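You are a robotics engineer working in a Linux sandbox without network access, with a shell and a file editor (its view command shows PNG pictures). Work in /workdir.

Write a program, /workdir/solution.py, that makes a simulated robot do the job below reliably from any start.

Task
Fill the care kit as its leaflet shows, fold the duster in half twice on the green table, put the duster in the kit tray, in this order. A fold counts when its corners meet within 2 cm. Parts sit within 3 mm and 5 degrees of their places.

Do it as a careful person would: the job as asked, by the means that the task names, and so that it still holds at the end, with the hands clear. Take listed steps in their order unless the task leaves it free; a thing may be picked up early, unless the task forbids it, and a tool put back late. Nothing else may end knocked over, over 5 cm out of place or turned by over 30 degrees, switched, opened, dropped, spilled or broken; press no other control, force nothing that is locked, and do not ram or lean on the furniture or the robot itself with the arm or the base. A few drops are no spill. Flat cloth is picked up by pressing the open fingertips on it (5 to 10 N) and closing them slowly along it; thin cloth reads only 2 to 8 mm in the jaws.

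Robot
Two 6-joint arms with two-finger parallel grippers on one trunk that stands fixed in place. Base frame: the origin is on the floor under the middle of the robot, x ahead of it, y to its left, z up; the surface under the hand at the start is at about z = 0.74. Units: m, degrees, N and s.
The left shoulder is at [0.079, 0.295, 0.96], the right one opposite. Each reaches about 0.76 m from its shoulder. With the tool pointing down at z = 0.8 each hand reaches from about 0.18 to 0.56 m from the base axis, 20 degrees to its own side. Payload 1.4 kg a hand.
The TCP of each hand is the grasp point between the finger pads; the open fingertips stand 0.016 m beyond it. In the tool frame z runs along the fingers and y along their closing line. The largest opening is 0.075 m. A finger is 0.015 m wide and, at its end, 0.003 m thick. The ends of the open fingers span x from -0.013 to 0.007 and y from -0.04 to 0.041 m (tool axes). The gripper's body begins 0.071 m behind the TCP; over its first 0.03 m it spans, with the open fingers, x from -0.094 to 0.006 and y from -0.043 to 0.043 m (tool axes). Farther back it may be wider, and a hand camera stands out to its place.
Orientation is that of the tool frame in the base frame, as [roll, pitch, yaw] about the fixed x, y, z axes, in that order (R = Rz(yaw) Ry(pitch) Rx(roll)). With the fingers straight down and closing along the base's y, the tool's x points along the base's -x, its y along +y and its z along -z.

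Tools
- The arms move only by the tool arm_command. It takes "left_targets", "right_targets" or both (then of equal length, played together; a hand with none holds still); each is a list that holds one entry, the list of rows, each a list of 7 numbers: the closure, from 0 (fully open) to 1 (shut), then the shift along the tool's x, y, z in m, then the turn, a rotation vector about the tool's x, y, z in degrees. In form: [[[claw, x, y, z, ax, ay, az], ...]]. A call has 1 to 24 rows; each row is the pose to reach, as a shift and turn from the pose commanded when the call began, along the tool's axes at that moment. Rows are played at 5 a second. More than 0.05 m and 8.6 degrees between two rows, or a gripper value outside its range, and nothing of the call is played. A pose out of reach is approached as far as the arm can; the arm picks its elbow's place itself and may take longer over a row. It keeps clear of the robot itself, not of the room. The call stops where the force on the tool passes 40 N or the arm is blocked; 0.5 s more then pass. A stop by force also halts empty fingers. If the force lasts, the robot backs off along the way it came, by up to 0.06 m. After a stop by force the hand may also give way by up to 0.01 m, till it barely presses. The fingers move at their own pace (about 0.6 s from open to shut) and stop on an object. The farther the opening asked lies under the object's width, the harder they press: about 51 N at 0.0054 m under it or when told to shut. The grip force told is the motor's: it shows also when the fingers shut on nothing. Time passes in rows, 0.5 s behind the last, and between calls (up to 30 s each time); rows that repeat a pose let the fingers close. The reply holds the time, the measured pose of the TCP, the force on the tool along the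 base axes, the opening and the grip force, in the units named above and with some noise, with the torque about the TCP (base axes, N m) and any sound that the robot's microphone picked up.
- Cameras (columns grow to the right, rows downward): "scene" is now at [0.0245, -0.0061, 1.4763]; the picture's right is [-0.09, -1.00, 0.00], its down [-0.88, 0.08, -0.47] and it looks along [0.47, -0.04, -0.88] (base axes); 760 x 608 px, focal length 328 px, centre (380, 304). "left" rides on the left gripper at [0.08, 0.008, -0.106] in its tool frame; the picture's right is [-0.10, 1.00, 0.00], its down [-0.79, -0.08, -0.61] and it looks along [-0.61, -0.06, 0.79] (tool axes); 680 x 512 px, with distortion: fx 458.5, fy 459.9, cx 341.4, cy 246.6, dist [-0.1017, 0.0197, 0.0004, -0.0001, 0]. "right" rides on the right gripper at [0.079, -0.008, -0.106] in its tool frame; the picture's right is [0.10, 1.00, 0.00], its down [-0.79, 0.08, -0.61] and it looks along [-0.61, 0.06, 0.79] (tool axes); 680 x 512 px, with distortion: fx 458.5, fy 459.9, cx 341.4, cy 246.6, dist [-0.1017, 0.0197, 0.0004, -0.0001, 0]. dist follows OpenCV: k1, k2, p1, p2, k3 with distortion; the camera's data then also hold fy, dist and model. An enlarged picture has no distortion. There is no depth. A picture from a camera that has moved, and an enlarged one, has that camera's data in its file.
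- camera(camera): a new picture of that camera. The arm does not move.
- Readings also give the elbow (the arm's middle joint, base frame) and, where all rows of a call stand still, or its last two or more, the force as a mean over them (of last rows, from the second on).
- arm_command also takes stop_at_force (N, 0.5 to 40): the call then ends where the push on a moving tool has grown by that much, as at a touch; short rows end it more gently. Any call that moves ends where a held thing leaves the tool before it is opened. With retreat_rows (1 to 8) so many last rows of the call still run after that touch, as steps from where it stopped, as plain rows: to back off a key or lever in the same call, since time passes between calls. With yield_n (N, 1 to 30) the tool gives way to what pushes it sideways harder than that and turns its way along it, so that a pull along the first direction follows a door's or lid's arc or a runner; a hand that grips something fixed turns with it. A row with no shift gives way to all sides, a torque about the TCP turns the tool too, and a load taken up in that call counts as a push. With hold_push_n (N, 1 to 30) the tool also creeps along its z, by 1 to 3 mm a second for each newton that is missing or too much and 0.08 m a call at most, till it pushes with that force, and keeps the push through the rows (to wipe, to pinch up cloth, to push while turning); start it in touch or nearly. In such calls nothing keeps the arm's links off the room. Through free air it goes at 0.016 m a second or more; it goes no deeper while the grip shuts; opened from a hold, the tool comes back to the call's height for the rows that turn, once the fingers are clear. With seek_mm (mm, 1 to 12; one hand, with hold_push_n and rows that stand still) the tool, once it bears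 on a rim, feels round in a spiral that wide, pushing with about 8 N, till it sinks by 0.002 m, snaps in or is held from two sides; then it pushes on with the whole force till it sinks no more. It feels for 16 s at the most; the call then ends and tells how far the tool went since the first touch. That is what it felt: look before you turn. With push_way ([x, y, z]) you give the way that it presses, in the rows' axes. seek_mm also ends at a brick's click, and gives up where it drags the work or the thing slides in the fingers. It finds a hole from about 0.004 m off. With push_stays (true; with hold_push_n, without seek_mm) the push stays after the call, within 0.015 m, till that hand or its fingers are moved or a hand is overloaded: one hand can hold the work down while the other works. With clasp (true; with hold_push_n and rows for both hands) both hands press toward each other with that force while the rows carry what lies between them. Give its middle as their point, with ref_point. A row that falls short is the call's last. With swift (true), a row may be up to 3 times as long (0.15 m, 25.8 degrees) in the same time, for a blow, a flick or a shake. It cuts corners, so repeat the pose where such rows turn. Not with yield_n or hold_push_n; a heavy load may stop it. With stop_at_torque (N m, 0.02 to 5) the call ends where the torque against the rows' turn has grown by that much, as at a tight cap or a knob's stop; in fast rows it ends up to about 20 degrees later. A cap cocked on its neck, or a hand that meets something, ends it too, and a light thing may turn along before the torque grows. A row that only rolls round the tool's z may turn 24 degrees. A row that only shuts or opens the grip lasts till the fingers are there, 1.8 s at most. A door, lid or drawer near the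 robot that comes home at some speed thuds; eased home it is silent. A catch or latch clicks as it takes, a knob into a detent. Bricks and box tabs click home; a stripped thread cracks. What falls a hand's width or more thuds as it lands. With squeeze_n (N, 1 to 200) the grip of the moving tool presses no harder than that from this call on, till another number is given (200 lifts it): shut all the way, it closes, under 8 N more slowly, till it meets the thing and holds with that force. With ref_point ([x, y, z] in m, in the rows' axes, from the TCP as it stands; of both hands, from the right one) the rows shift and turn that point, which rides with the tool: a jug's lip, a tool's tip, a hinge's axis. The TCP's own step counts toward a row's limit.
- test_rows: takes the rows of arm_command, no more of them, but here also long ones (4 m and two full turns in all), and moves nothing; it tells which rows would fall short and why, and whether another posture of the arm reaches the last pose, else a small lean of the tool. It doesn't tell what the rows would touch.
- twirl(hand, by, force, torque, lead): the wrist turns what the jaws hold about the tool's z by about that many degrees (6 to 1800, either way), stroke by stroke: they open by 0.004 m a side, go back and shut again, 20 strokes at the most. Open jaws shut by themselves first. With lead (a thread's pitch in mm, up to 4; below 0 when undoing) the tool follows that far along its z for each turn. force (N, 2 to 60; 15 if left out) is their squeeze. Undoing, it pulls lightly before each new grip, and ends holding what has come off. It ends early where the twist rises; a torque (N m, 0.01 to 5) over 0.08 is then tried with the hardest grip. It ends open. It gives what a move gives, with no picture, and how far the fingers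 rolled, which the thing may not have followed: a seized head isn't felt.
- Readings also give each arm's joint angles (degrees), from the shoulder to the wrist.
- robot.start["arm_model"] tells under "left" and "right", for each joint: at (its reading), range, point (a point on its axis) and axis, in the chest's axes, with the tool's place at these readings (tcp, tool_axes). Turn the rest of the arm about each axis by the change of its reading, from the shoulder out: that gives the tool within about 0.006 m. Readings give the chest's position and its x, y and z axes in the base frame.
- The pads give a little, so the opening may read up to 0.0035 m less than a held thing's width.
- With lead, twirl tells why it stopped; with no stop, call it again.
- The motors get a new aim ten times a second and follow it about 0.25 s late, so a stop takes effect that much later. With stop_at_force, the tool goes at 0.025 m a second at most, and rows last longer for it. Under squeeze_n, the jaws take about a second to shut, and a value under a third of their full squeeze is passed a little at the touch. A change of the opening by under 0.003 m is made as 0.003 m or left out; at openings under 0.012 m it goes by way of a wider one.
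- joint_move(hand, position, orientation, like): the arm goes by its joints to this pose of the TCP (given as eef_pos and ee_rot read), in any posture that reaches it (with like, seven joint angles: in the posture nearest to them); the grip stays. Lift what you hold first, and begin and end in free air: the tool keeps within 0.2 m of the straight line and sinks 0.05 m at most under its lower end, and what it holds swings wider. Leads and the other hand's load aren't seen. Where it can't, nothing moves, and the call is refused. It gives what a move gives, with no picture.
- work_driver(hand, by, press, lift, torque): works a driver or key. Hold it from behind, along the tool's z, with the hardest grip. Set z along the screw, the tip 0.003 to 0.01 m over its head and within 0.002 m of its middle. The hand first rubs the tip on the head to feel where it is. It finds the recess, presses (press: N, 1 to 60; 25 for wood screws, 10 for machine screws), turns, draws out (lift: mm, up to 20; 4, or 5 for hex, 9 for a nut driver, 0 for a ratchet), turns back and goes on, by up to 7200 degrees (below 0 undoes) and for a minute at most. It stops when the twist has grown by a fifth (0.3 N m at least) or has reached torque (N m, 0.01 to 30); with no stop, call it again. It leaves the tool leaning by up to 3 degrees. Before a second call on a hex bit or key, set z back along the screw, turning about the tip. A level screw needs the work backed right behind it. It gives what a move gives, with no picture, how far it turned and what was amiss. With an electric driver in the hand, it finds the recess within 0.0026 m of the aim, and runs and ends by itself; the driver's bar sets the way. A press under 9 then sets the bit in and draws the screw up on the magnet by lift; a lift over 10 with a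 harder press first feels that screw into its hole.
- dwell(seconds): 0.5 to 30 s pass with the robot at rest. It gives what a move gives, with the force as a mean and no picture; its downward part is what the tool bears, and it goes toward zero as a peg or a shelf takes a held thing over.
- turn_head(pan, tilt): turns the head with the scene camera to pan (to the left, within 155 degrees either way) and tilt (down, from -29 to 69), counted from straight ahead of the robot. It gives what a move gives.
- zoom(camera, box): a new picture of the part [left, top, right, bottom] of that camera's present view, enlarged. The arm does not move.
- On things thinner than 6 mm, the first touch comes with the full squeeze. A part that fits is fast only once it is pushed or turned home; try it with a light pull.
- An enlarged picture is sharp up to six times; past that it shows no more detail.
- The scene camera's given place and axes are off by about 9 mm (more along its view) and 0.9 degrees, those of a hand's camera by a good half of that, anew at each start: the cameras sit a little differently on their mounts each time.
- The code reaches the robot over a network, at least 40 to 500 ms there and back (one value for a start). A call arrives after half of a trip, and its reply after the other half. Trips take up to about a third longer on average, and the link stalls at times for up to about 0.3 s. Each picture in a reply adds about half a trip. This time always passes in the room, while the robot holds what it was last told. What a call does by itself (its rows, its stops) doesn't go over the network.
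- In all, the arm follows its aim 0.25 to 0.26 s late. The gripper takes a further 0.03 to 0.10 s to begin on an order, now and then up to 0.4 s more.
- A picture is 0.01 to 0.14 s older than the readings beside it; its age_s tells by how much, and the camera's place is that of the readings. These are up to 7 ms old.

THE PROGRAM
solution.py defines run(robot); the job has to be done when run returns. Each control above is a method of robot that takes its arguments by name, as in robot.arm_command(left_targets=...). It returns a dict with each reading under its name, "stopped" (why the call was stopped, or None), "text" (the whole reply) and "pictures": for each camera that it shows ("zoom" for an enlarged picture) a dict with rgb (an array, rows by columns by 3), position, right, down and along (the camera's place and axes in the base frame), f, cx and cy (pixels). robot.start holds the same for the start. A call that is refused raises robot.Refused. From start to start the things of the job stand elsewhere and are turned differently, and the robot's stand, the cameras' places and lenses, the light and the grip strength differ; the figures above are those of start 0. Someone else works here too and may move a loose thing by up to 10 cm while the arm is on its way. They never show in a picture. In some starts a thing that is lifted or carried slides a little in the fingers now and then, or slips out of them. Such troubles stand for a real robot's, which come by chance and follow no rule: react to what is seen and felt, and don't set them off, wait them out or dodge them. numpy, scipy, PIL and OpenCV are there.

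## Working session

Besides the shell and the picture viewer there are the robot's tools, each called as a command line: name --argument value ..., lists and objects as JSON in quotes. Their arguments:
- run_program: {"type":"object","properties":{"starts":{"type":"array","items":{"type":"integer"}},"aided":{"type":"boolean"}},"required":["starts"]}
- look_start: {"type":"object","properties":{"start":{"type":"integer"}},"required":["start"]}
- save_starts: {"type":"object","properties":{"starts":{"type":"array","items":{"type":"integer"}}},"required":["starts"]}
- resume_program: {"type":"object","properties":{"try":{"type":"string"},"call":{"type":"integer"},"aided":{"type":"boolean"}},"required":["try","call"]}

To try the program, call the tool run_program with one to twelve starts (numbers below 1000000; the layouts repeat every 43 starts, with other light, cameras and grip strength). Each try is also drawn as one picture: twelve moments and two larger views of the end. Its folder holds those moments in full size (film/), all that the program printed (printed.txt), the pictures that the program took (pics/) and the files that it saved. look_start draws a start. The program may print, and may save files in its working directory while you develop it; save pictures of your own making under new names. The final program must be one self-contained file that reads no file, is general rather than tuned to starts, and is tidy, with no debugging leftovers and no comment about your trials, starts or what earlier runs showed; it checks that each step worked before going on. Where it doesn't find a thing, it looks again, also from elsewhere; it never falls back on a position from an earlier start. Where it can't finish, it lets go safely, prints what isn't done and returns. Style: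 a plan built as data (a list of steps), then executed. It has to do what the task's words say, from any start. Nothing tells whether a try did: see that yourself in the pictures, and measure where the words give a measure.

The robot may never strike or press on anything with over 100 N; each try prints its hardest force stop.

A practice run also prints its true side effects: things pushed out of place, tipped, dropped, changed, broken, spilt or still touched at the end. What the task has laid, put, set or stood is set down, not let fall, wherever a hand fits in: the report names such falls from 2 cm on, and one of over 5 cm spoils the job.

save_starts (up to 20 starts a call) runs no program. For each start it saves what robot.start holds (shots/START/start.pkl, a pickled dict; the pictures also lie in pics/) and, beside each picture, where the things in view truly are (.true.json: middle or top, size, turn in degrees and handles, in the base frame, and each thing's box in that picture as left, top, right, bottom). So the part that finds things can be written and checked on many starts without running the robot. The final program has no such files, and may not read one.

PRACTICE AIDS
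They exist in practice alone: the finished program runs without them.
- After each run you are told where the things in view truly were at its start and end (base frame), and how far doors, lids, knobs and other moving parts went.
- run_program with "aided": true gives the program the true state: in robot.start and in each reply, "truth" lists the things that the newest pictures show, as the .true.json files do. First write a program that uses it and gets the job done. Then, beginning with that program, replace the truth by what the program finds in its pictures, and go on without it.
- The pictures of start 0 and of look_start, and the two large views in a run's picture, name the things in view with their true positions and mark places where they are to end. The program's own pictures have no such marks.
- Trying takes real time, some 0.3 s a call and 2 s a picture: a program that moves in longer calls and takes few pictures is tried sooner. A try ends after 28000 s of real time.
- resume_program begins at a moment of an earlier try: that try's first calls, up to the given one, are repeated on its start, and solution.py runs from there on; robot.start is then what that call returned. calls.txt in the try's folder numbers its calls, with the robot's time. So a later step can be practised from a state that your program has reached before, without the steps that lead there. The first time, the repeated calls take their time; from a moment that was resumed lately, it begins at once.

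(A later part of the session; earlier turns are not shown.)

View /workdir/pics/m.png

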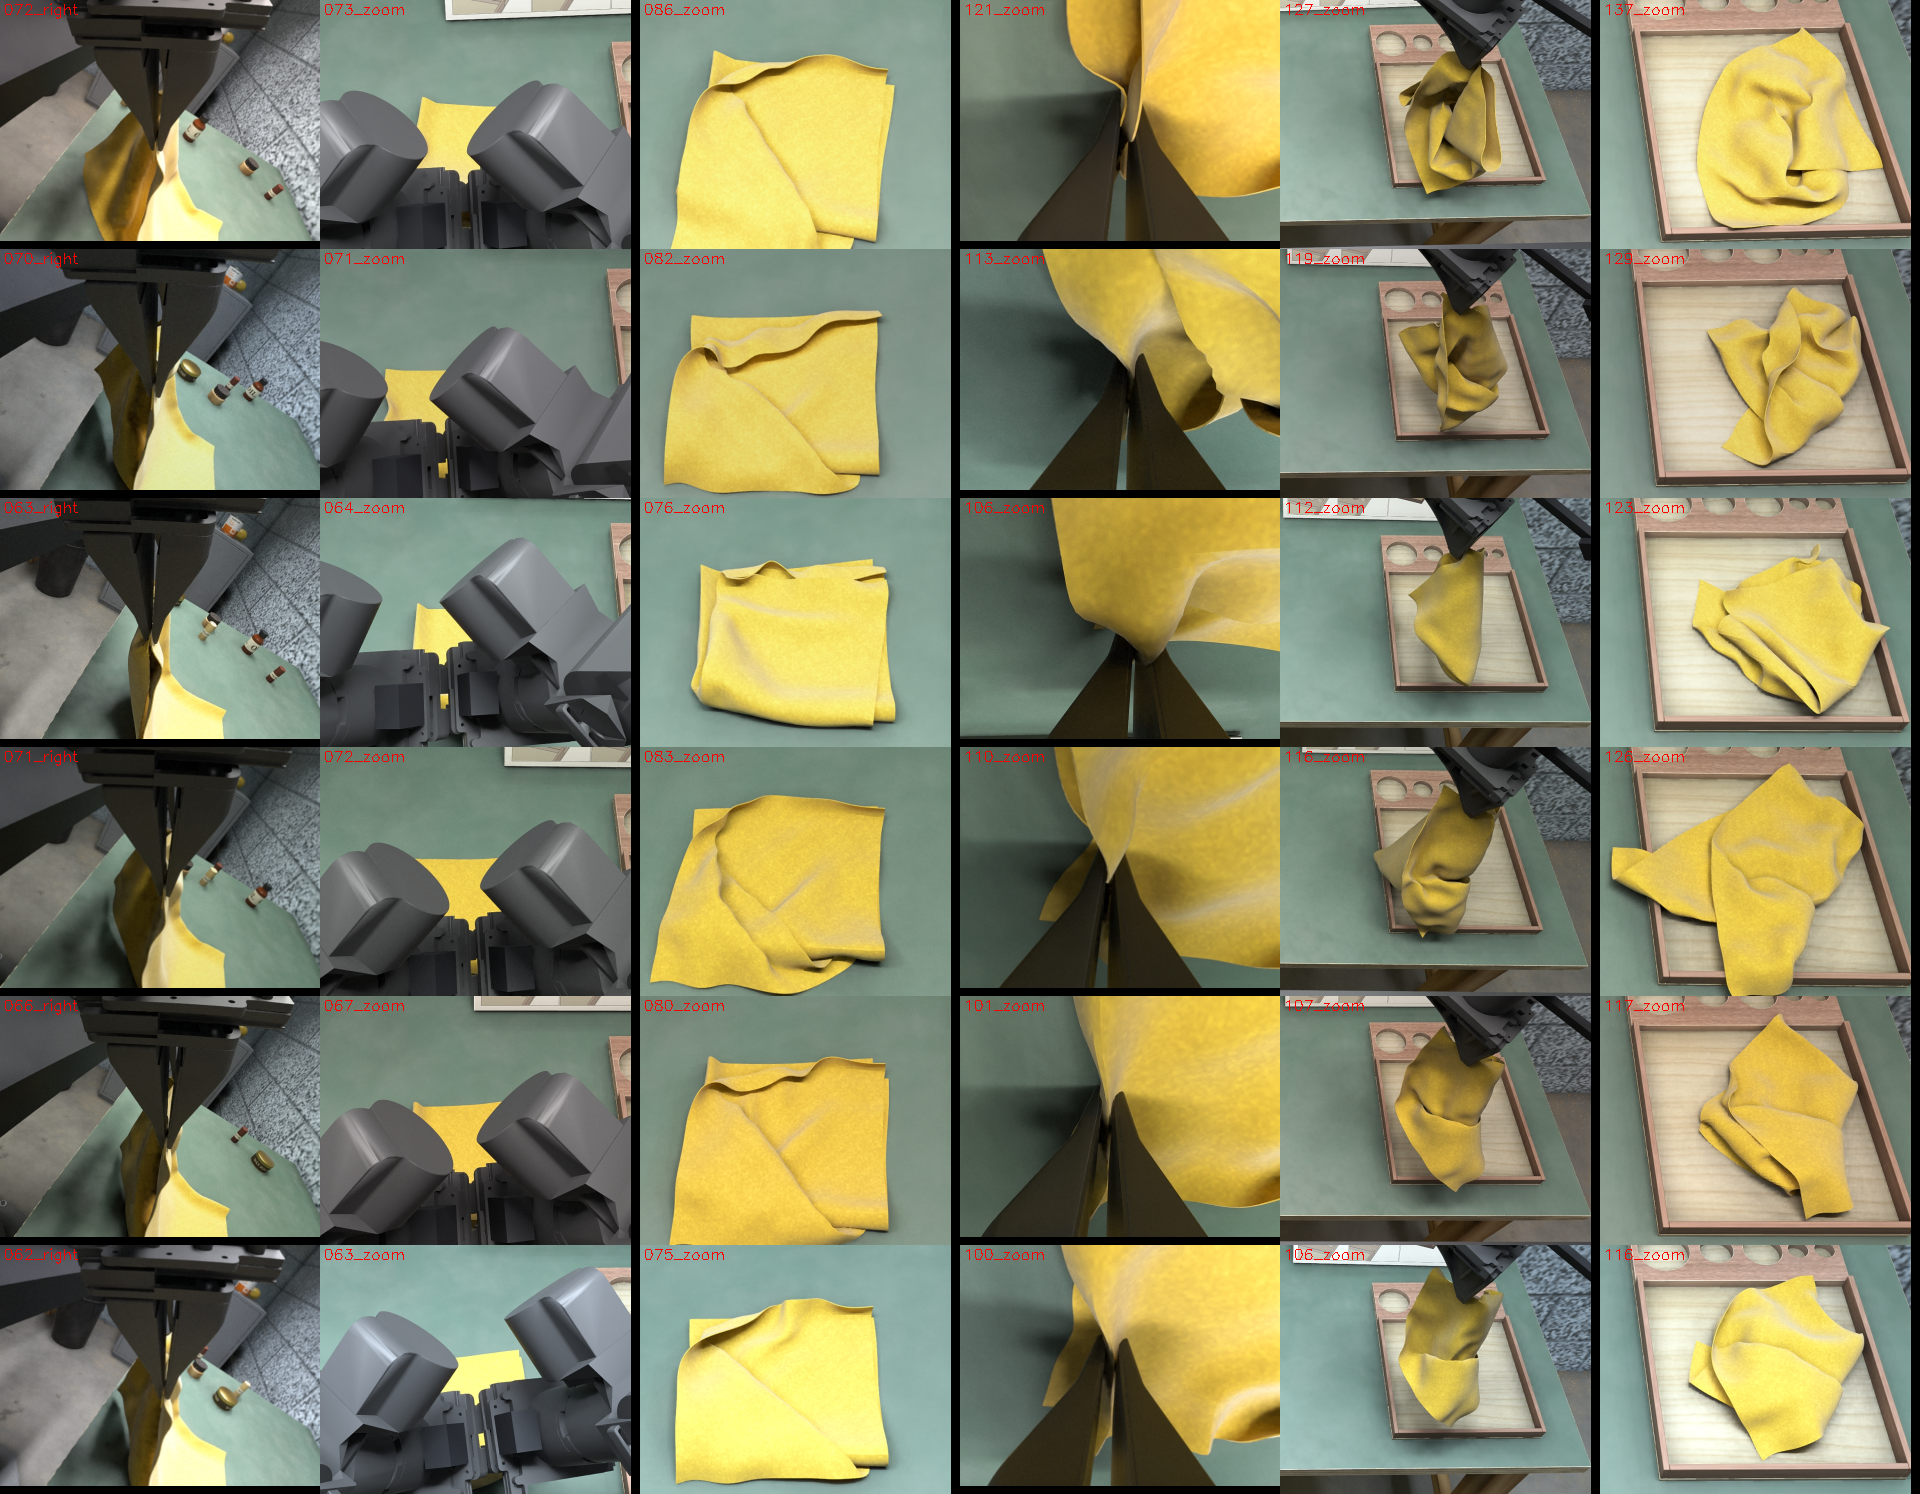

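```bash
cd /workdir && wc -l src/*.py dev/za.py dev/ka.py dev/devx.py && cat src/i_cloth.py && cat dev/za.py
```

```text
   10 src/a_head.py
  124 src/b_geom.py
  143 src/c_view.py
  148 src/d_things.py
  137 src/d_tray.py
  282 src/e_arm.py
  175 src/g_cell.py
  315 src/h_kit.py
   90 src/i_cloth.py
   81 dev/za.py
   36 dev/ka.py
   53 dev/devx.py
 1594 total

# ---------------------------------------------------------------- handling cloth

TIP = np.array([0.005, 0.0, 0.016])
AHEAD, LEFT = np.eye(3)[:2]


def toward(degrees):
    return about_z(degrees)[:, 0]


def hand_at(tip, heading, lean, tilt=0.0):
    """The pose with the fingertips at a place. Tilt swings the tips to the left of the heading."""
    return placing(TIP, tip, turned(toward(heading) * np.radians(tilt)) @ attitude(heading, lean))


def roomy(cell, arm, pose):
    return min(room_for(arm, pose), clearance(cell, pose.outward(HAND)))


def roomiest(cell, options):
    """Of sets of poses, in order of preference, the first that leaves room for its hands, else the best."""
    best = -np.inf, None
    for poses in options:
        room = min(roomy(cell, arm, pose) for arm, pose in poses.items())
        best = max(best, (room, poses), key=lambda option: option[0])
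        if room > 0.006:
            break
    if best[0] < 0.006: print('   tight', mm(best[0])) #D
    if best[0] < -0.012:
        raise Trouble("the duster lies where the hands have no room")
    return best[1]


def level_hand(cell, arm, tip, heading, lean, turns=20):
    """A pose with a level closing line, as near to this heading and lean as there is room for."""
    options = sorted((more + 1.3 * abs(turn), more, turn) for more in range(0, 39 - int(lean), 3) for turn in range(-turns, turns + 1, 5))
    return roomiest(cell, ({arm: hand_at(tip, heading + turn, lean + more)} for _, more, turn in options))[arm]


def facing(cell, middle, across, half, leans, tilt):
    """Both hands facing each other, their tips swung ahead by as near to the tilt as there is room for."""
    return roomiest(cell, ({arm: hand_at(middle + across * half * arm.side, bearing(-across * arm.side), lean, swing * arm.side)
                            for arm, lean in zip(cell.arms, leans)} for swing in sorted(range(-45, 46, 3), key=lambda t: abs(t - tilt))))


def follow(cell, way, step):
    if not cell.move({arm: [poses[arm] for poses in way] for arm in way[0]}, step, limp=True):
        raise Trouble(f"a hand was stopped: {cell.stopped}")


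def press(cell, rows, force):
    down = np.mean([arm.reading.axes.T @ -UP for arm in rows], 0)
    if not cell.play(rows, limp=True, hold_push_n=force, push_way=down.tolist()):
        raise Trouble(f"a hand was stopped: {cell.stopped}")


def come_down(cell, poses, opening):
    """Brings the fingertips from anywhere to just above their poses."""
    cell.grip(list(poses), opening)
    for arm, pose in poses.items():
        cell.travel(arm, arm.drawn_in(pose.shifted(-pose.axes[:, 2] * 0.05)))
    low = {arm: pose.shifted(UP * 0.005) for arm, pose in poses.items()}
    follow(cell, [{arm: pose.shifted(UP * 0.015) for arm, pose in low.items()}, low], 0.012)
    cell.settle(low)


def pinch(cell, poses, opening, force):
    """Presses the open fingertips on the cloth and closes them slowly along it."""
    come_down(cell, poses, opening)
    openings = [opening] * 7 + list(np.linspace(opening, 0, int(opening / 0.0036) + 1)[1:]) + [0.0] * 3
    press(cell, {arm: [(arm.reading, width) for width in openings] for arm in poses}, force)
    print('   pinch', [(ints(a.pose.outward(TIP) - p.outward(TIP)), mm(a.width), round(a.squeeze)) for a, p in poses.items()]) #D
    if not all(0.001 < arm.width < 0.012 for arm in poses):
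        raise Trouble("the fingers did not catch the duster")


def edge_pinch(cell, arm, edge, inward, heading, lean, rise, opening=0.041, outside=0.007, force=8):
    """Pinches all layers at a point of an edge: one finger stands on the table outside it, the other `rise` higher on the cloth."""
    tip = at_height(edge + inward * (opening / 2 - outside), TABLE_Z + rise / 2)
    pose = level_hand(cell, arm, tip, heading, lean)
    pinch(cell, {arm: pose.turned_about(tip, turned(np.cross(inward, UP) * rise / opening))}, opening, force)


def withdraw(cell, arms):
    """Takes empty hands up, apart and aside."""
    apart = unit(flat(cell.left.pose.at - cell.right.pose.at)) * 0.03 + LEFT * 0.05
    follow(cell, [{arm: arm.drawn_in(arm.pose.shifted(UP * 0.03 + apart * arm.side * (len(arms) - 1))) for arm in arms}], 0.03)
    for arm in sorted(arms, key=lambda arm: arm.pose.at[0]):
        cell.park(arm)

def ints(v): return str((np.asarray(v)*1e3).round().astype(int).tolist()).replace(' ','')
def spread(C): return mm(max(norm(p-q) for p in C for q in C))
def cloth(c,tg,at=None,w=.25):
    T=shot(c,c.rim[0].mean(0) if at is None else at,w); t=[t for t in T if t['name']=='duster'][0]; c.top=round((t['top_z']-.74)*1e3); c.open=t['lies_open']; tag(c,tg)
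    return to_map(c,t['own_corners'])
def state(c,tg,at,w=.15):
    D=cloth(c,tg,at,w); print(' ',tg,'top',c.top,'S',spread(D),'flat',spread(D[:,:2]),ints(D-D[c.order[0]])); return D
def peek(c,a,tg,box=None): c.from_hand(a,box); tag(c,tg)
def ready_cloth(robot):
    c,s=ready(robot); c.survey_tray(); c.seated=set(PARTS); c.parts={p:standing(hole_floor(c.tray,p)) for p in PARTS}; c.order=[0]; return c,s
def let_go(c,arms,way,w=.022):
    c.grip(arms,w,4,limp=True)
    c.move({a:[a.drawn_in(a.pose.shifted(-a.pose.axes[:,2]*d+way*e)) for d,e in((.012,.003),(.05,.006))] for a in arms},step=.008,limp=True)
def fold1(c,inset=.025,lean=16,pull=.004,drag=.04,tilt=30,z=.008):
    c.survey_duster(); K=duster_corners(c.rim)
    u=unit(flat(K[0]+K[3]-K[1]-K[2])); M=at_height(K.mean(0),TABLE_Z); half=norm(K[0]+K[3]-K[1]-K[2])/4-inset; L=(lean,lean)
    end=np.array([np.clip(.35,c.x0+.05,c.x0+.13),max(0,c.table[1]+.045),TABLE_Z+z]); top=end+AHEAD*(.17+drag)+UP*(.175-z)
    P={a:level_hand(c,a,M+u*half*a.side,bearing(-u*a.side),lean,35) for a in c.arms}; pinch(c,P,.037,6); half+=pull
    follow(c,[{a:p.shifted(UP*.03) for a,p in P.items()},facing(c,(M+UP*.175)*.7+top*.3,u,half,L,0),facing(c,top,LEFT,half,L,12)],.02)
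    follow(c,[facing(c,m,LEFT,half,L,t) for m,t in (((top+end+AHEAD*.02)/2-UP*drag*.2,tilt*.6),(end+AHEAD*.02+UP*.006,tilt),(end,tilt))],.012)
    let_go(c,c.arms,-AHEAD); withdraw(c,c.arms)
    C=cloth(c,'fold1',end+AHEAD*.08); print('GAPS',ints((C[3]-C[0])[:2]),ints((C[2]-C[1])[:2]))
def rect(c):
    c.survey_duster(); K=duster_corners(c.rim)
    if norm(K[0]-K[1])<norm(K[1]-K[2]): K=np.roll(K,1,0)
    return at_height(K.mean(0),TABLE_Z),unit(flat(K[1]+K[2]-K[0]-K[3])),K
def spin(c,way=-1,offset=15,r=.10,force=3,stretch=.002,rows=22,gy=.025):
    M,u,K=rect(c); u=u*np.sign(-u[1]*way); h=bearing(u); G=np.array([np.clip(.47,c.x0+.2,c.x0+.225),max(0.,c.table[1]+gy),TABLE_Z])
    def at(k): return {a:M+(G-M)*[min(1,1.5*k),np.clip(2*k-1,0,1),0]-way*a.side*toward(h*(1-k)-offset*way)*(r+stretch*k) for a in c.arms}
    def path(k):
        P={}
        for a,p in at(k).items():
            head=.45*a.heading_to(p)-.55*90*a.side
            P[a]=next((q for q in (hand_at(p,head-(head-a.heading_to(p))*max(0,l-34)/14,l) for l in range(22,45)) if a.reaches(q,.015)),hand_at(p,a.heading_to(p),44))
        return P
    P=path(0); come_down(c,P,0.); press(c,{a:[(a.reading,0.)]*7 for a in P},force); dz={a:(a.pose.outward(TIP)-P[a].outward(TIP))[2] for a in P}
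    W=[path(k) for k in np.linspace(0,1,rows+1)[1:]]; W+=W[-1:]*2
    press(c,{a:[(a.aim(w[a].shifted(UP*dz[a])),0) for w in W] for a in P},force)
    c.move({a:[a.pose.shifted(UP*.04)] for a in P},step=.01); withdraw(c,list(P))
    C=cloth(c,'turned',G); print('spun GAPS',ints((C[3]-C[0])[:2]),ints((C[2]-C[1])[:2]),'angle',round(bearing(way*(C[1]+C[2]-C[0]-C[3]))),'at',ints(C.mean(0)[:2])); return C
def near_end(c):
    c.survey_duster(); K=duster_corners(c.rim); K=K[np.argsort(K[:,0])]; near=K[:2][np.argsort(K[:2,1])]; far=K[2:][np.argsort(K[2:,1])]
    n=unit(flat(far.mean(0)-near.mean(0))); return at_height(near[0],TABLE_Z),at_height(near[1],TABLE_Z),n,np.cross(UP,n)
NEAR,FAR=[1,2],[0,3]
def fold2(c,grip=.022,side=.012,L=(32,20),io=.014,ic=.02,tilt=-25,zl=.012,wo=.03,fwd=.008,pull=0.):
    R,Lf=c.right,c.left; O,K,n,u=near_end(c)
    edge_pinch(c,R,O+u*io,n,bearing(u),L[1],.0005); edge_pinch(c,Lf,K-u*ic,n,bearing(-u),L[0],.0005)
    tips={a:a.pose.outward(TIP) for a in c.arms}; half=norm(tips[R]-tips[Lf])/2+pull; M=at_height((tips[R]+tips[Lf])/2,TABLE_Z)
    F=max(c.x0+.215,.48); B=at_height(M+n*(F-.178-M[0])/n[0],TABLE_Z+.17)
    follow(c,[facing(c,M+UP*.025,u,half,L,5),facing(c,(M+B)/2+UP*.01,u,half,L,15),facing(c,B,u,half,L,30)],.015); peek(c,R,'ahead')
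    D=cloth(c,'dragged',B+[.18,0,-.17],.18); far=at_height(D[FAR].mean(0),TABLE_Z); print('  half',mm(half),'held',ints(D[NEAR]-R.pose.outward(TIP)),'far',ints([(far-B)@n,(far-B)@u+half]),mm([a.width for a in c.arms]))
    n=unit(flat(far-B)+u*(half+side)); u=np.cross(UP,n); E=far+u*(half+side)-n*grip; mid=E-n*.03
    P=lambda x,z,t:facing(c,E+n*x+UP*z,u,half,L,t)
    Q=P(0,zl,tilt); follow(c,[P(-.12,.135,5),P(-.075,.075,tilt*.7),P(-.04,.03,tilt),P(-.015,zl+.004,tilt),Q],.012); c.settle(Q,.002,1)
    state(c,'flipped',mid); c.grip(c.arms,wo,6,limp=True); c.move({a:[a.drawn_in(a.pose.shifted(UP*.035+n*fwd))] for a in c.arms},step=.008,limp=True)
    withdraw(c,c.arms); D=state(c,'fold2',mid,.13); print('  far moved',ints((D[FAR].mean(0)-far)[:2])); return D,n,u
def erase(c,D,n,u,back=.06,tilt=-35,short=.02):
    R=c.right; H=at_height(D[NEAR].mean(0),TABLE_Z); far=at_height(D[FAR].mean(0),TABLE_Z); h=bearing(u); mid=far-n*.06+u*.06
    P=lambda at,x,z,t:roomiest(c,({R:hand_at(at+u*.009+n*x+UP*z,h,16,-s)} for s in np.arange(t,30,3)))
    come_down(c,P(H,-.002,.003,0),.034); peek(c,R,'hem',(170,90,510,345)); c.grip([R],0.,6,limp=True); print('  hem',mm(R.width))
    follow(c,[P(H,-.01,.03,0),P(H,-back*.7,.035,-10),P(H,-back,.02,-25),P(H,-back,.007,-25)],.008); peek(c,R,'bent',(170,90,510,345))
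    Q=P(far,-short,.011,tilt); follow(c,[P(H,-back,.03,-25),P(far,-short-.02,.03,tilt),P(far,-short-.003,.014,tilt),Q],.008); c.settle(Q,.0015,1); state(c,'relaid',mid)
    c.grip([R],.03,6,limp=True); c.move({R:[R.drawn_in(R.pose.shifted(UP*.035+n*.012))]},step=.008,limp=True); withdraw(c,[R]); return state(c,'erased',mid,.13)
def iron(c,D,n,u):
    R=c.right; H=at_height(D[NEAR].mean(0),TABLE_Z); P=lambda x,z:{R:hand_at(H+u*.008+n*x+UP*z,bearing(u),10)}
    come_down(c,P(-.02,.006),0.); follow(c,[P(.006,.008)],.005); press(c,{R:[(R.reading,0.)]*8},8); c.call('dwell',seconds=20); state(c,'ironing',H); c.move({R:[R.pose.shifted(UP*.04)]},step=.01)
    withdraw(c,[R]); return state(c,'ironed',H-n*.06+u*.06,.13)
def kite(c,D,n,u,d=.016,rise=.002,w=.044,Lh=.235):
    R=c.right; far=at_height(D[FAR].mean(0),TABLE_Z); far=far+u*((D@u).min()-far@u)
    edge_pinch(c,R,far-n*d,u,bearing(n),8,rise,w); p=R.pose.outward(TIP); peek(c,R,'four',(170,90,510,345))
    P=lambda at,h,t=0:roomiest(c,({R:hand_at(at,h,l,t)} for l in range(8,45,3)))
    g=unit(u-n); T=level_pose(c.tray); ctr=T.outward([-.041,0,TRAY_FLOOR]); k=T.axes@unit([1,-1,0]); h=bearing(k)+90
    follow(c,[P(p+UP*.03,bearing(n)),P(p+g*.05+UP*.12,h*.5),P(p+g*.12+UP*.22,h),P(p+g*.13+UP*(Lh+.05),h)],.012); S=ctr-k*.10
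    follow(c,[P(S+UP*(Lh+.045),h)],.012); c.call('dwell',seconds=1); state(c,'hang',S+UP*.13,.22); peek(c,c.left,'side')
    follow(c,[P(S+k*.0+UP*(Lh+.005),h,5),P(S+k*.05+UP*(Lh-.035),h,10),P(S+k*.125+UP*.11,h,20),P(S+k*.185+UP*.025,h,30),P(S+k*.2+UP*.008,h,30)],.008)
    let_go(c,[R],k,.03); withdraw(c,[R]); state(c,'tray',ctr,.16); print('  open',c.open)
def experiment(robot):
    c,s=ready_cloth(robot); fold1(c); spin(c); D,n,u=fold2(c)
    if s in(0,10,14): kite(c,erase(c,D,n,u),n,u)
    else: kite(c,iron(c,D,n,u),n,u,.04)
```

```bash
cd /workdir && cat src/a_head.py src/b_geom.py src/e_arm.py
```

```text
"""Fill the care kit as its leaflet shows, fold the duster twice and lay it in the kit tray."""
import re
from collections import namedtuple
from types import SimpleNamespace

import cv2
import numpy as np
from scipy import ndimage
from scipy.spatial.transform import Rotation

# ---------------------------------------------------------------- geometry

UP = np.array([0.0, 0.0, 1.0])
TABLE_Z = 0.74


def unit(v):
    v = np.asarray(v, float)
    return v / np.maximum(np.linalg.norm(v, axis=-1, keepdims=True), 1e-12)


def norm(v):
    return np.linalg.norm(v, axis=-1)


def at_height(p, z):
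    return np.array([p[0], p[1], z])


def flat(v):
    return at_height(v, 0.0)


def bearing(v):
    return np.degrees(np.arctan2(v[1], v[0]))


def turned(rotvec):
    return cv2.Rodrigues(np.asarray(rotvec, float))[0]


def about_z(degrees):
    return turned(UP * np.radians(degrees))


def rotvec_of(matrix):
    return Rotation.from_matrix(matrix).as_rotvec()


def segment(a, b, n):
    """Points along a straight edge, with their tangents."""
    a, b = np.asarray(a, float), np.asarray(b, float)
    return a + (b - a) * (np.arange(n)[:, None] + 0.5) / n, np.tile(unit(b - a), (n, 1))


def arc(centre, radius, n, start=0.0, end=2 * np.pi, axes=np.eye(3)):
    """Points along a circular edge, with their tangents."""
    a = (start + (np.arange(n) + 0.5) / n * (end - start))[:, None]
    return (centre + radius * (np.cos(a) * axes[0] + np.sin(a) * axes[1]),
            np.cos(a) * axes[1] - np.sin(a) * axes[0])


def joined(edges):
    return np.vstack([e[0] for e in edges]), np.vstack([e[1] for e in edges])


def slopes(function, x, steps):
    """How a function changes along each of the steps, as columns."""
    value = function(x)
    return np.stack([(function(x + step * 1e-3) - value) / 1e-3 for step in steps], 1)


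def solve(residuals, x, mean, spread, scale, rounds=4):
    """Robust Gauss-Newton fit of x under a Gaussian prior, given as deviations or as a covariance.

    Returns x and its covariance.
    """
    root = np.diag(spread) if np.ndim(spread) == 1 else np.linalg.cholesky(spread)
    x, firmness = np.array(x, float), np.eye(len(x))
    for _ in range(rounds):
        r = residuals(x)
        if not len(r):
            break
        jacobian = slopes(residuals, x, root.T)
        weighted = jacobian.T / (scale ** 2 + r ** 2)
        firmness = weighted @ jacobian + np.eye(len(x))
        x -= root @ np.linalg.solve(firmness, weighted @ r + np.linalg.solve(root, x - mean))
    return x, root @ np.linalg.solve(firmness, root.T)


class Pose(namedtuple("Pose", "at axes")):
    """A place and an attitude; the columns of `axes` are the frame's x, y and z."""

    def shifted(self, by):
        return Pose(self.at + by, self.axes)

    def raised_to(self, z):
        return Pose(at_height(self.at, max(z, self.at[2])), self.axes)

    def outward(self, points):
        return self.at + np.asarray(points) @ self.axes.T

    def inward(self, points):
        return (np.asarray(points) - self.at) @ self.axes

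    def own(self, other):
        """Another pose, told in this one's frame."""
        return Pose(self.inward(other.at), self.axes.T @ other.axes)

    def carrying(self, other):
        """A pose that is told in this one's frame, in the base frame."""
        return Pose(self.outward(other.at), self.axes @ other.axes)

    def turned_about(self, point, turn):
        return Pose(point + turn @ (self.at - point), turn @ self.axes)

    def toward(self, other, share):
        return Pose(self.at + (other.at - self.at) * share,
                    self.axes @ turned(rotvec_of(self.axes.T @ other.axes) * share))

    def gap(self, other):
        """The shift and the rotation vector that lead to the other pose, in this one's axes."""
        return np.r_[self.inward(other.at), rotvec_of(self.axes.T @ other.axes)]


def attitude(heading, lean):
    """The tool pointing down, its tip leaning toward the heading, its closing line level."""
    return about_z(heading) @ turned([0.0, np.radians(180 - lean), 0.0])


def placing(tool_point, at, axes):
    """The pose that brings a point of the tool to a place."""
    return Pose(at - axes @ tool_point, axes)


# ---------------------------------------------------------------- the arms

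WIDEST = 0.075
WRIST = np.array([-0.044, 0.0, -0.1663])
UPPER_ARM, FOREARM, WRIST_LINK, SHOULDER_OUT = 0.264, 0.2522, 0.074, 0.02
FINGERTIP = np.array([0.003, 0.0, 0.016])
TIP_CORNERS = np.array([[0.005, -0.0392, 0.016], [0.005, 0.0392, 0.016]])
# A finger's sections from its tip back: z, thickness, and x of its two edges.
FINGER = np.array([[0.016, 0.0035, -0.004, 0.006], [0.011, 0.0045, -0.011, 0.006],
                   [-0.010, 0.0085, -0.030, 0.006], [-0.054, 0.025, -0.074, 0.006], [-0.071, 0.027, -0.094, 0.006]])

# What the readings leave out, and how large each part of it may be.
JOINTS, SAG, BASE_SHIFT, BASE_TURN, LINKS, MOUNT = (slice(a, b) for a, b in
                                                    ((0, 6), (6, 9), (9, 12), (12, 15), (15, 18), (18, 24)))
BIAS_SPREAD = np.r_[0.012, 0.025, 0.025, 0.045, 0.035, 0.035, 0.035, 0.06, 0.1,
                    0.014, 0.01, 0.005, 0.007, 0.014, 0.007, [0.002] * 3, [0.004] * 3, [0.007] * 3]
DRIFT = np.diag(np.r_[BIAS_SPREAD[:MOUNT.start] * 0.025, np.zeros(6)] ** 2)
PLAY = np.diag(np.r_[[0.0006] * 3, [0.002] * 3] ** 2)


def finger_points(opening, side):
    """Points all over one finger, in the tool frame."""
    z = np.r_[np.arange(0.016, -0.02, -0.004), np.arange(-0.02, -0.072, -0.0085)]
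    thick, back, front = (np.interp(-z, -FINGER[:, 0], column) for column in FINGER.T[1:])
    return np.vstack([np.c_[back + (front - back) * a, side * (opening / 2 + thick * b), z]
                      for a in np.linspace(0, 1, 6) for b in (0, 1)])


def box_points(low, high, pitch=0.012):
    return np.stack(np.meshgrid(*(np.linspace(a, b, 2 + int((b - a) / pitch)) for a, b in zip(low, high))), -1).reshape(-1, 3)


HAND = np.vstack([box_points((-0.094, -0.05, -0.101), (0.006, 0.05, -0.071), 0.015),
                  box_points((0.068, -0.028, -0.137), (0.108, 0.028, -0.097), 0.01),
                  box_points((0.0, -0.02, -0.16), (0.07, 0.02, -0.11), 0.02),
                  box_points((-0.075, -0.035, -0.2), (-0.01, 0.035, -0.1), 0.02)])


class Arm:
    """One arm. Its readings are some degrees off, so it learns their bias from what its camera sees."""

    def __init__(self, name, start):
        self.name, self.side = name, 1 if name == "left" else -1
        self.base = np.array([0.06, 0.3 * self.side, 0.96])
        self.bias, self.doubt = np.zeros(len(BIAS_SPREAD)), np.diag(BIAS_SPREAD ** 2)
        self.opening = WIDEST
        self.update(start)

    def update(self, reply):
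        angles = reply[self.name + "_ee_rot"]
        self.reading = Pose(np.array(reply[self.name + "_eef_pos"], float),
                            Rotation.from_euler("xyz", angles, degrees=True).as_matrix())
        self.width, self.squeeze = reply[self.name + "_gripper_width"], reply[self.name + "_grasp_force"]
        self.force = np.array(reply[self.name + "_ft_force"], float)

    def skeleton(self, reading):
        """Shoulder, elbow, the two wrist joints, and the axis that the arm bends about."""
        wrist = reading.outward(WRIST)
        ahead = unit(flat(wrist - self.base))
        across = np.cross(UP, ahead)
        pitch = wrist - WRIST_LINK * unit(reading.axes[:, 2] - across * (reading.axes[:, 2] @ across))
        shoulder = self.base + SHOULDER_OUT * ahead
        span, line = norm(pitch - shoulder), unit(pitch - shoulder)
        along = (span ** 2 + UPPER_ARM ** 2 - FOREARM ** 2) / (2 * span)
        elbow = shoulder + line * along + np.cross(line, across) * np.sqrt(max(UPPER_ARM ** 2 - along ** 2, 0.0))
        return shoulder, elbow, pitch, wrist, across

    def true(self, reading, bias=None):
        """Where the tool is when it reads so."""
        bias = self.bias if bias is None else bias
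        *chain, across = self.skeleton(reading)
        links = unit(np.diff(chain, axis=0))
        axes = UP, across, across, across, np.cross(across, links[2]), reading.axes[:, 2]
        weight = reading.outward([-0.03, 0.0, -0.11])
        turns = bias[JOINTS].copy()
        turns[1:4] += bias[SAG] * ((weight - chain[:3]) @ np.cross(across, UP))
        pose = reading.shifted(bias[LINKS] @ links)
        for point, axis, turn in reversed(list(zip([self.base, *chain, chain[3]], axes, turns))):
            pose = pose.turned_about(point, turned(axis * turn))
        return pose.turned_about(self.base, turned(bias[BASE_TURN])).shifted(bias[BASE_SHIFT])

    def aim(self, pose):
        """What the tool has to read to be at a pose."""
        reading = pose
        for _ in range(3):
            got = self.true(reading)
            reading = Pose(reading.at + pose.at - got.at, pose.axes @ got.axes.T @ reading.axes)
        return reading

    @property
    def pose(self):
        return self.true(self.reading)

    def leeway(self, pose):
        """How far a pose is inside the arm's limits, a degree of a joint counting as 2 mm. Below 0 it is outside."""
        reading = self.aim(pose)
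        shoulder, elbow, pitch, wrist, across = self.skeleton(reading)
        link, forearm, span = unit(wrist - pitch), unit(pitch - elbow), norm(pitch - shoulder)
        bend = np.degrees(np.arctan2(np.cross(forearm, link) @ across, forearm @ link))
        roll = np.degrees(np.arccos(np.clip(reading.axes[:, 0] @ np.cross(across, link), -1, 1)))
        return min(UPPER_ARM + FOREARM - span, span - 0.13, norm(flat(wrist - self.base)) - 0.09,
                   0.002 * (88 - abs(bend - 13.8)), 0.002 * (118 - roll))

    def reaches(self, pose, spare=0.01):
        return self.leeway(pose) > spare

    def drawn_in(self, pose):
        """The pose, moved toward the arm's base as far as its reach requires."""
        inward = unit(flat(self.base - pose.at))
        nearer = (pose.shifted(inward * way) for way in np.arange(0, 0.2, 0.004))
        return next((p for p in nearer if self.reaches(p)), pose)

    def heading_to(self, point):
        return bearing(point - self.base)

    def camera(self, view, bias):
        """Where the camera was that took a picture at the present reading."""
        tool = self.true(self.reading, bias)
        axes = tool.axes @ turned(bias[MOUNT][3:]) @ self.reading.axes.T @ view.axes
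        return Pose(tool.outward(self.reading.inward(view.eye) + bias[MOUNT][:3]), axes)

    def free_of_hand(self, view):
        """1 where the picture shows the room, 0 where it may show the hand itself."""
        free, pose = np.ones(view.size[::-1], np.float32), self.pose
        shapes = [finger_points(self.width, side) for side in (-1, 1)]
        for shape in shapes + [box_points((-0.09, -0.068, -0.085), (0.008, 0.068, -0.062))]:
            free = masked(view, free, pose.outward(shape), 3 * view.pixels_per_mm(pose.at))
        return free

    def learn_tips(self, view, pixels):
        """Takes in where the corners of the open fingertips appear in a picture."""
        def residuals(bias):
            corners = self.true(self.reading, bias).outward(TIP_CORNERS)
            return (view.placed(*self.camera(view, bias)).project(corners) - pixels).ravel()

        for scale in (40.0, 8.0):
            bias = solve(residuals, self.bias, self.bias, self.doubt, scale, 8)[0]
        self.bias, self.doubt = solve(residuals, bias, self.bias, self.doubt, 1.5)

    def learn(self, view, fit):
        """Takes in a picture of known things. Returns it in its true place, and the tool's pose by it, or None.

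        `fit` gets the picture where it should be and the covariance of that; it returns a nudge and its covariance.
        """
        expected = self.camera(view, self.bias)
        self.doubt = self.doubt + DRIFT
        tool = self.pose #D
        slope = slopes(lambda bias: expected.gap(self.camera(view, bias)), self.bias, np.eye(len(self.bias)) * 0.01) / 0.01
        prior = slope @ self.doubt @ slope.T + PLAY
        found = fit(view.placed(*expected), prior)
        if found is None or found[0] @ np.linalg.solve(prior, found[0]) > 100:
            print('   learn', self.name, 'FAILED', found is not None and mm(found[0])) #D
            return view.placed(*expected), None
        gain = self.doubt @ slope.T @ np.linalg.inv(prior)
        self.bias = self.bias + gain @ found[0]
        self.doubt = self.doubt - gain @ (prior - found[1]) @ gain.T
        seen, expected = view.placed(*expected).nudged(found[0]), self.camera(view, self.bias)
        print('   learn', self.name, mm(self.pose.at - tool.at), mm(Pose(seen.eye, seen.axes).carrying(expected.own(self.pose)).at - self.pose.at)) #D
        return seen, Pose(seen.eye, seen.axes).carrying(expected.own(self.pose))


# ---------------------------------------------------------------- moving and looking

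ROWS_A_CALL = 24
TRAVEL_Z = 0.88


def row_count(start, end, step, degrees):
    gap = start.gap(end)
    return int(max(norm(gap[:3]) / step, np.degrees(norm(gap[3:])) / degrees)) + 1


class Trouble(Exception):
    """Something that the job needs has not worked."""


class Body:
    """The robot's controls, in true poses."""

    def __init__(self, robot):
        self.robot = robot
        self.left, self.right = self.arms = Arm("left", robot.start), Arm("right", robot.start)
        self.stopped = None

    def call(self, control, **arguments):
        reply = getattr(self.robot, control)(**arguments)
        for arm in self.arms:
            arm.update(reply)
        self.stopped = reply["stopped"]
        return reply["text"]

    def picture(self, camera, box=None):
        if box is None:
            return self.robot.camera(camera=camera)["pictures"][camera]
        return self.robot.zoom(camera=camera, box=[int(v) for v in box])["pictures"]["zoom"]

    def play(self, rows, limp=False, **options):
        """Plays, for each arm, rows of (reading, opening). Returns whether they ran to their end.

        A limp load may seem to leave the jaws while it shifts in them; then the rows go on.
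        """
        while any(rows.values()):
            limits = (0.1, 18) if options.get("swift") else (0.045, 8)
            lead_in = max(row_count(arm.reading, steps[0][0], *limits) for arm, steps in rows.items())
            targets = {}
            for arm, steps in rows.items():
                steps[:1] = [(arm.reading.toward(steps[0][0], (i + 1) / lead_in), steps[0][1]) for i in range(lead_in)]
                gaps = [(arm.reading.gap(reading), opening) for reading, opening in steps[:ROWS_A_CALL]]
                targets[arm.name + "_targets"] = [[[float(1 - opening / WIDEST), *gap[:3].tolist(), *np.degrees(gap[3:]).tolist()]
                                                   for gap, opening in gaps]]
            last = re.search(r"stopped in row (\d+)", self.call("arm_command", **targets, **options))
            played = max(int(last[1]), 1) if last else ROWS_A_CALL
            for arm, steps in rows.items():
                arm.opening = steps[:played][-1][1]
                del steps[:played]
            if self.stopped and not (limp and "left the tool" in self.stopped):
                return False
        return True

    def rows_through(self, paths, step, degrees=6.5, before=None):
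        """Rows that take each arm through its poses in straight lines, the arms in step with each other."""
        rows = before or {arm: [] for arm in paths}
        for poses in zip(*paths.values()):
            legs = {arm: (rows[arm][-1][0] if rows[arm] else arm.reading, arm.aim(pose)) for arm, pose in zip(paths, poses)}
            count = max(row_count(a, b, step, degrees) for a, b in legs.values())
            for arm, (a, b) in legs.items():
                rows[arm] += [(a.toward(b, (i + 1) / count), arm.opening) for i in range(count)]
        return rows

    def move(self, paths, step=0.03, **options):
        return self.play(self.rows_through(paths, step), **options)

    def settle(self, poses, within=0.001, tries=3):
        """Corrects what the soft joints have left of a move. Small turns are let be, as they would unsettle the place."""
        for _ in range(tries):
            off = {}
            for arm, pose in poses.items():
                gap = arm.pose.gap(pose)
                if norm(gap[3:]) > 0.02:
                    off[arm] = [pose]
                elif norm(gap[:3]) > within:
                    off[arm] = [arm.pose._replace(at=pose.at)]
            if not off or not self.move(off, step=0.01):
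                return

    def grip(self, arms, opening, rows=1, **options):
        steps = {arm: [(arm.reading, w) for w in np.linspace(arm.opening, opening, rows + 1)[1:]] for arm in arms}
        return self.play(steps, **options)

    def travel(self, arm, pose, height=TRAVEL_Z):
        """Goes up, over everything on the table, and down to a pose. The wrist never rolls round by its back."""
        start, end = arm.pose.raised_to(height), pose.raised_to(height)
        ring = min(0.25, *(norm(flat(p.at - arm.base)) for p in (start, end)))
        swings = [arm.heading_to(p.at) for p in (start, end)]
        rolls = [(bearing(np.cross(p.axes[:, 1], UP)) - swing + 180) % 360 - 180 for p, swing in zip((start, end), swings)]
        upright = [Pose(p.at, about_z(-swing - roll) @ p.axes) for p, swing, roll in zip((start, end), swings, rolls)]
        path = []
        for share in np.linspace(0, 1, 5):
            at, axes = upright[0].toward(upright[1], share)
            at = at + unit(flat(at - arm.base)) * max(0.0, ring - norm(flat(at - arm.base)))
            path.append(arm.drawn_in(Pose(at, about_z(arm.heading_to(at) + np.interp(share, (0, 1), rolls)) @ axes)))
        rows = self.rows_through({arm: path[:1] * 2}, 0.04)
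        rows = self.rows_through({arm: path[1:] + path[-1:]}, 0.08, 15, rows)
        if not self.play(self.rows_through({arm: [pose]}, 0.03, before=rows), swift=True):
            raise Trouble(f"the {arm.name} arm was stopped on its way: {self.stopped}")

    def park(self, arm):
        """Takes an arm aside, out of the head's view of the table."""
        pose = Pose(arm.base + (0.07, 0.26 * arm.side, 0.02), attitude(75 * arm.side, 0))
        if norm(arm.pose.at - pose.at) > 0.05:
            self.travel(arm, pose)


def leaning(arm, tool_point, at, turn=0.0, least=0, most=56):
    """The least leaning pose within reach that brings a point of the tool to a place, or None."""
    for lean in range(least, most + 1, 2):
        pose = placing(tool_point, at, attitude(arm.heading_to(at) + turn, lean))
        if arm.reaches(pose):
            return pose
    return None
```

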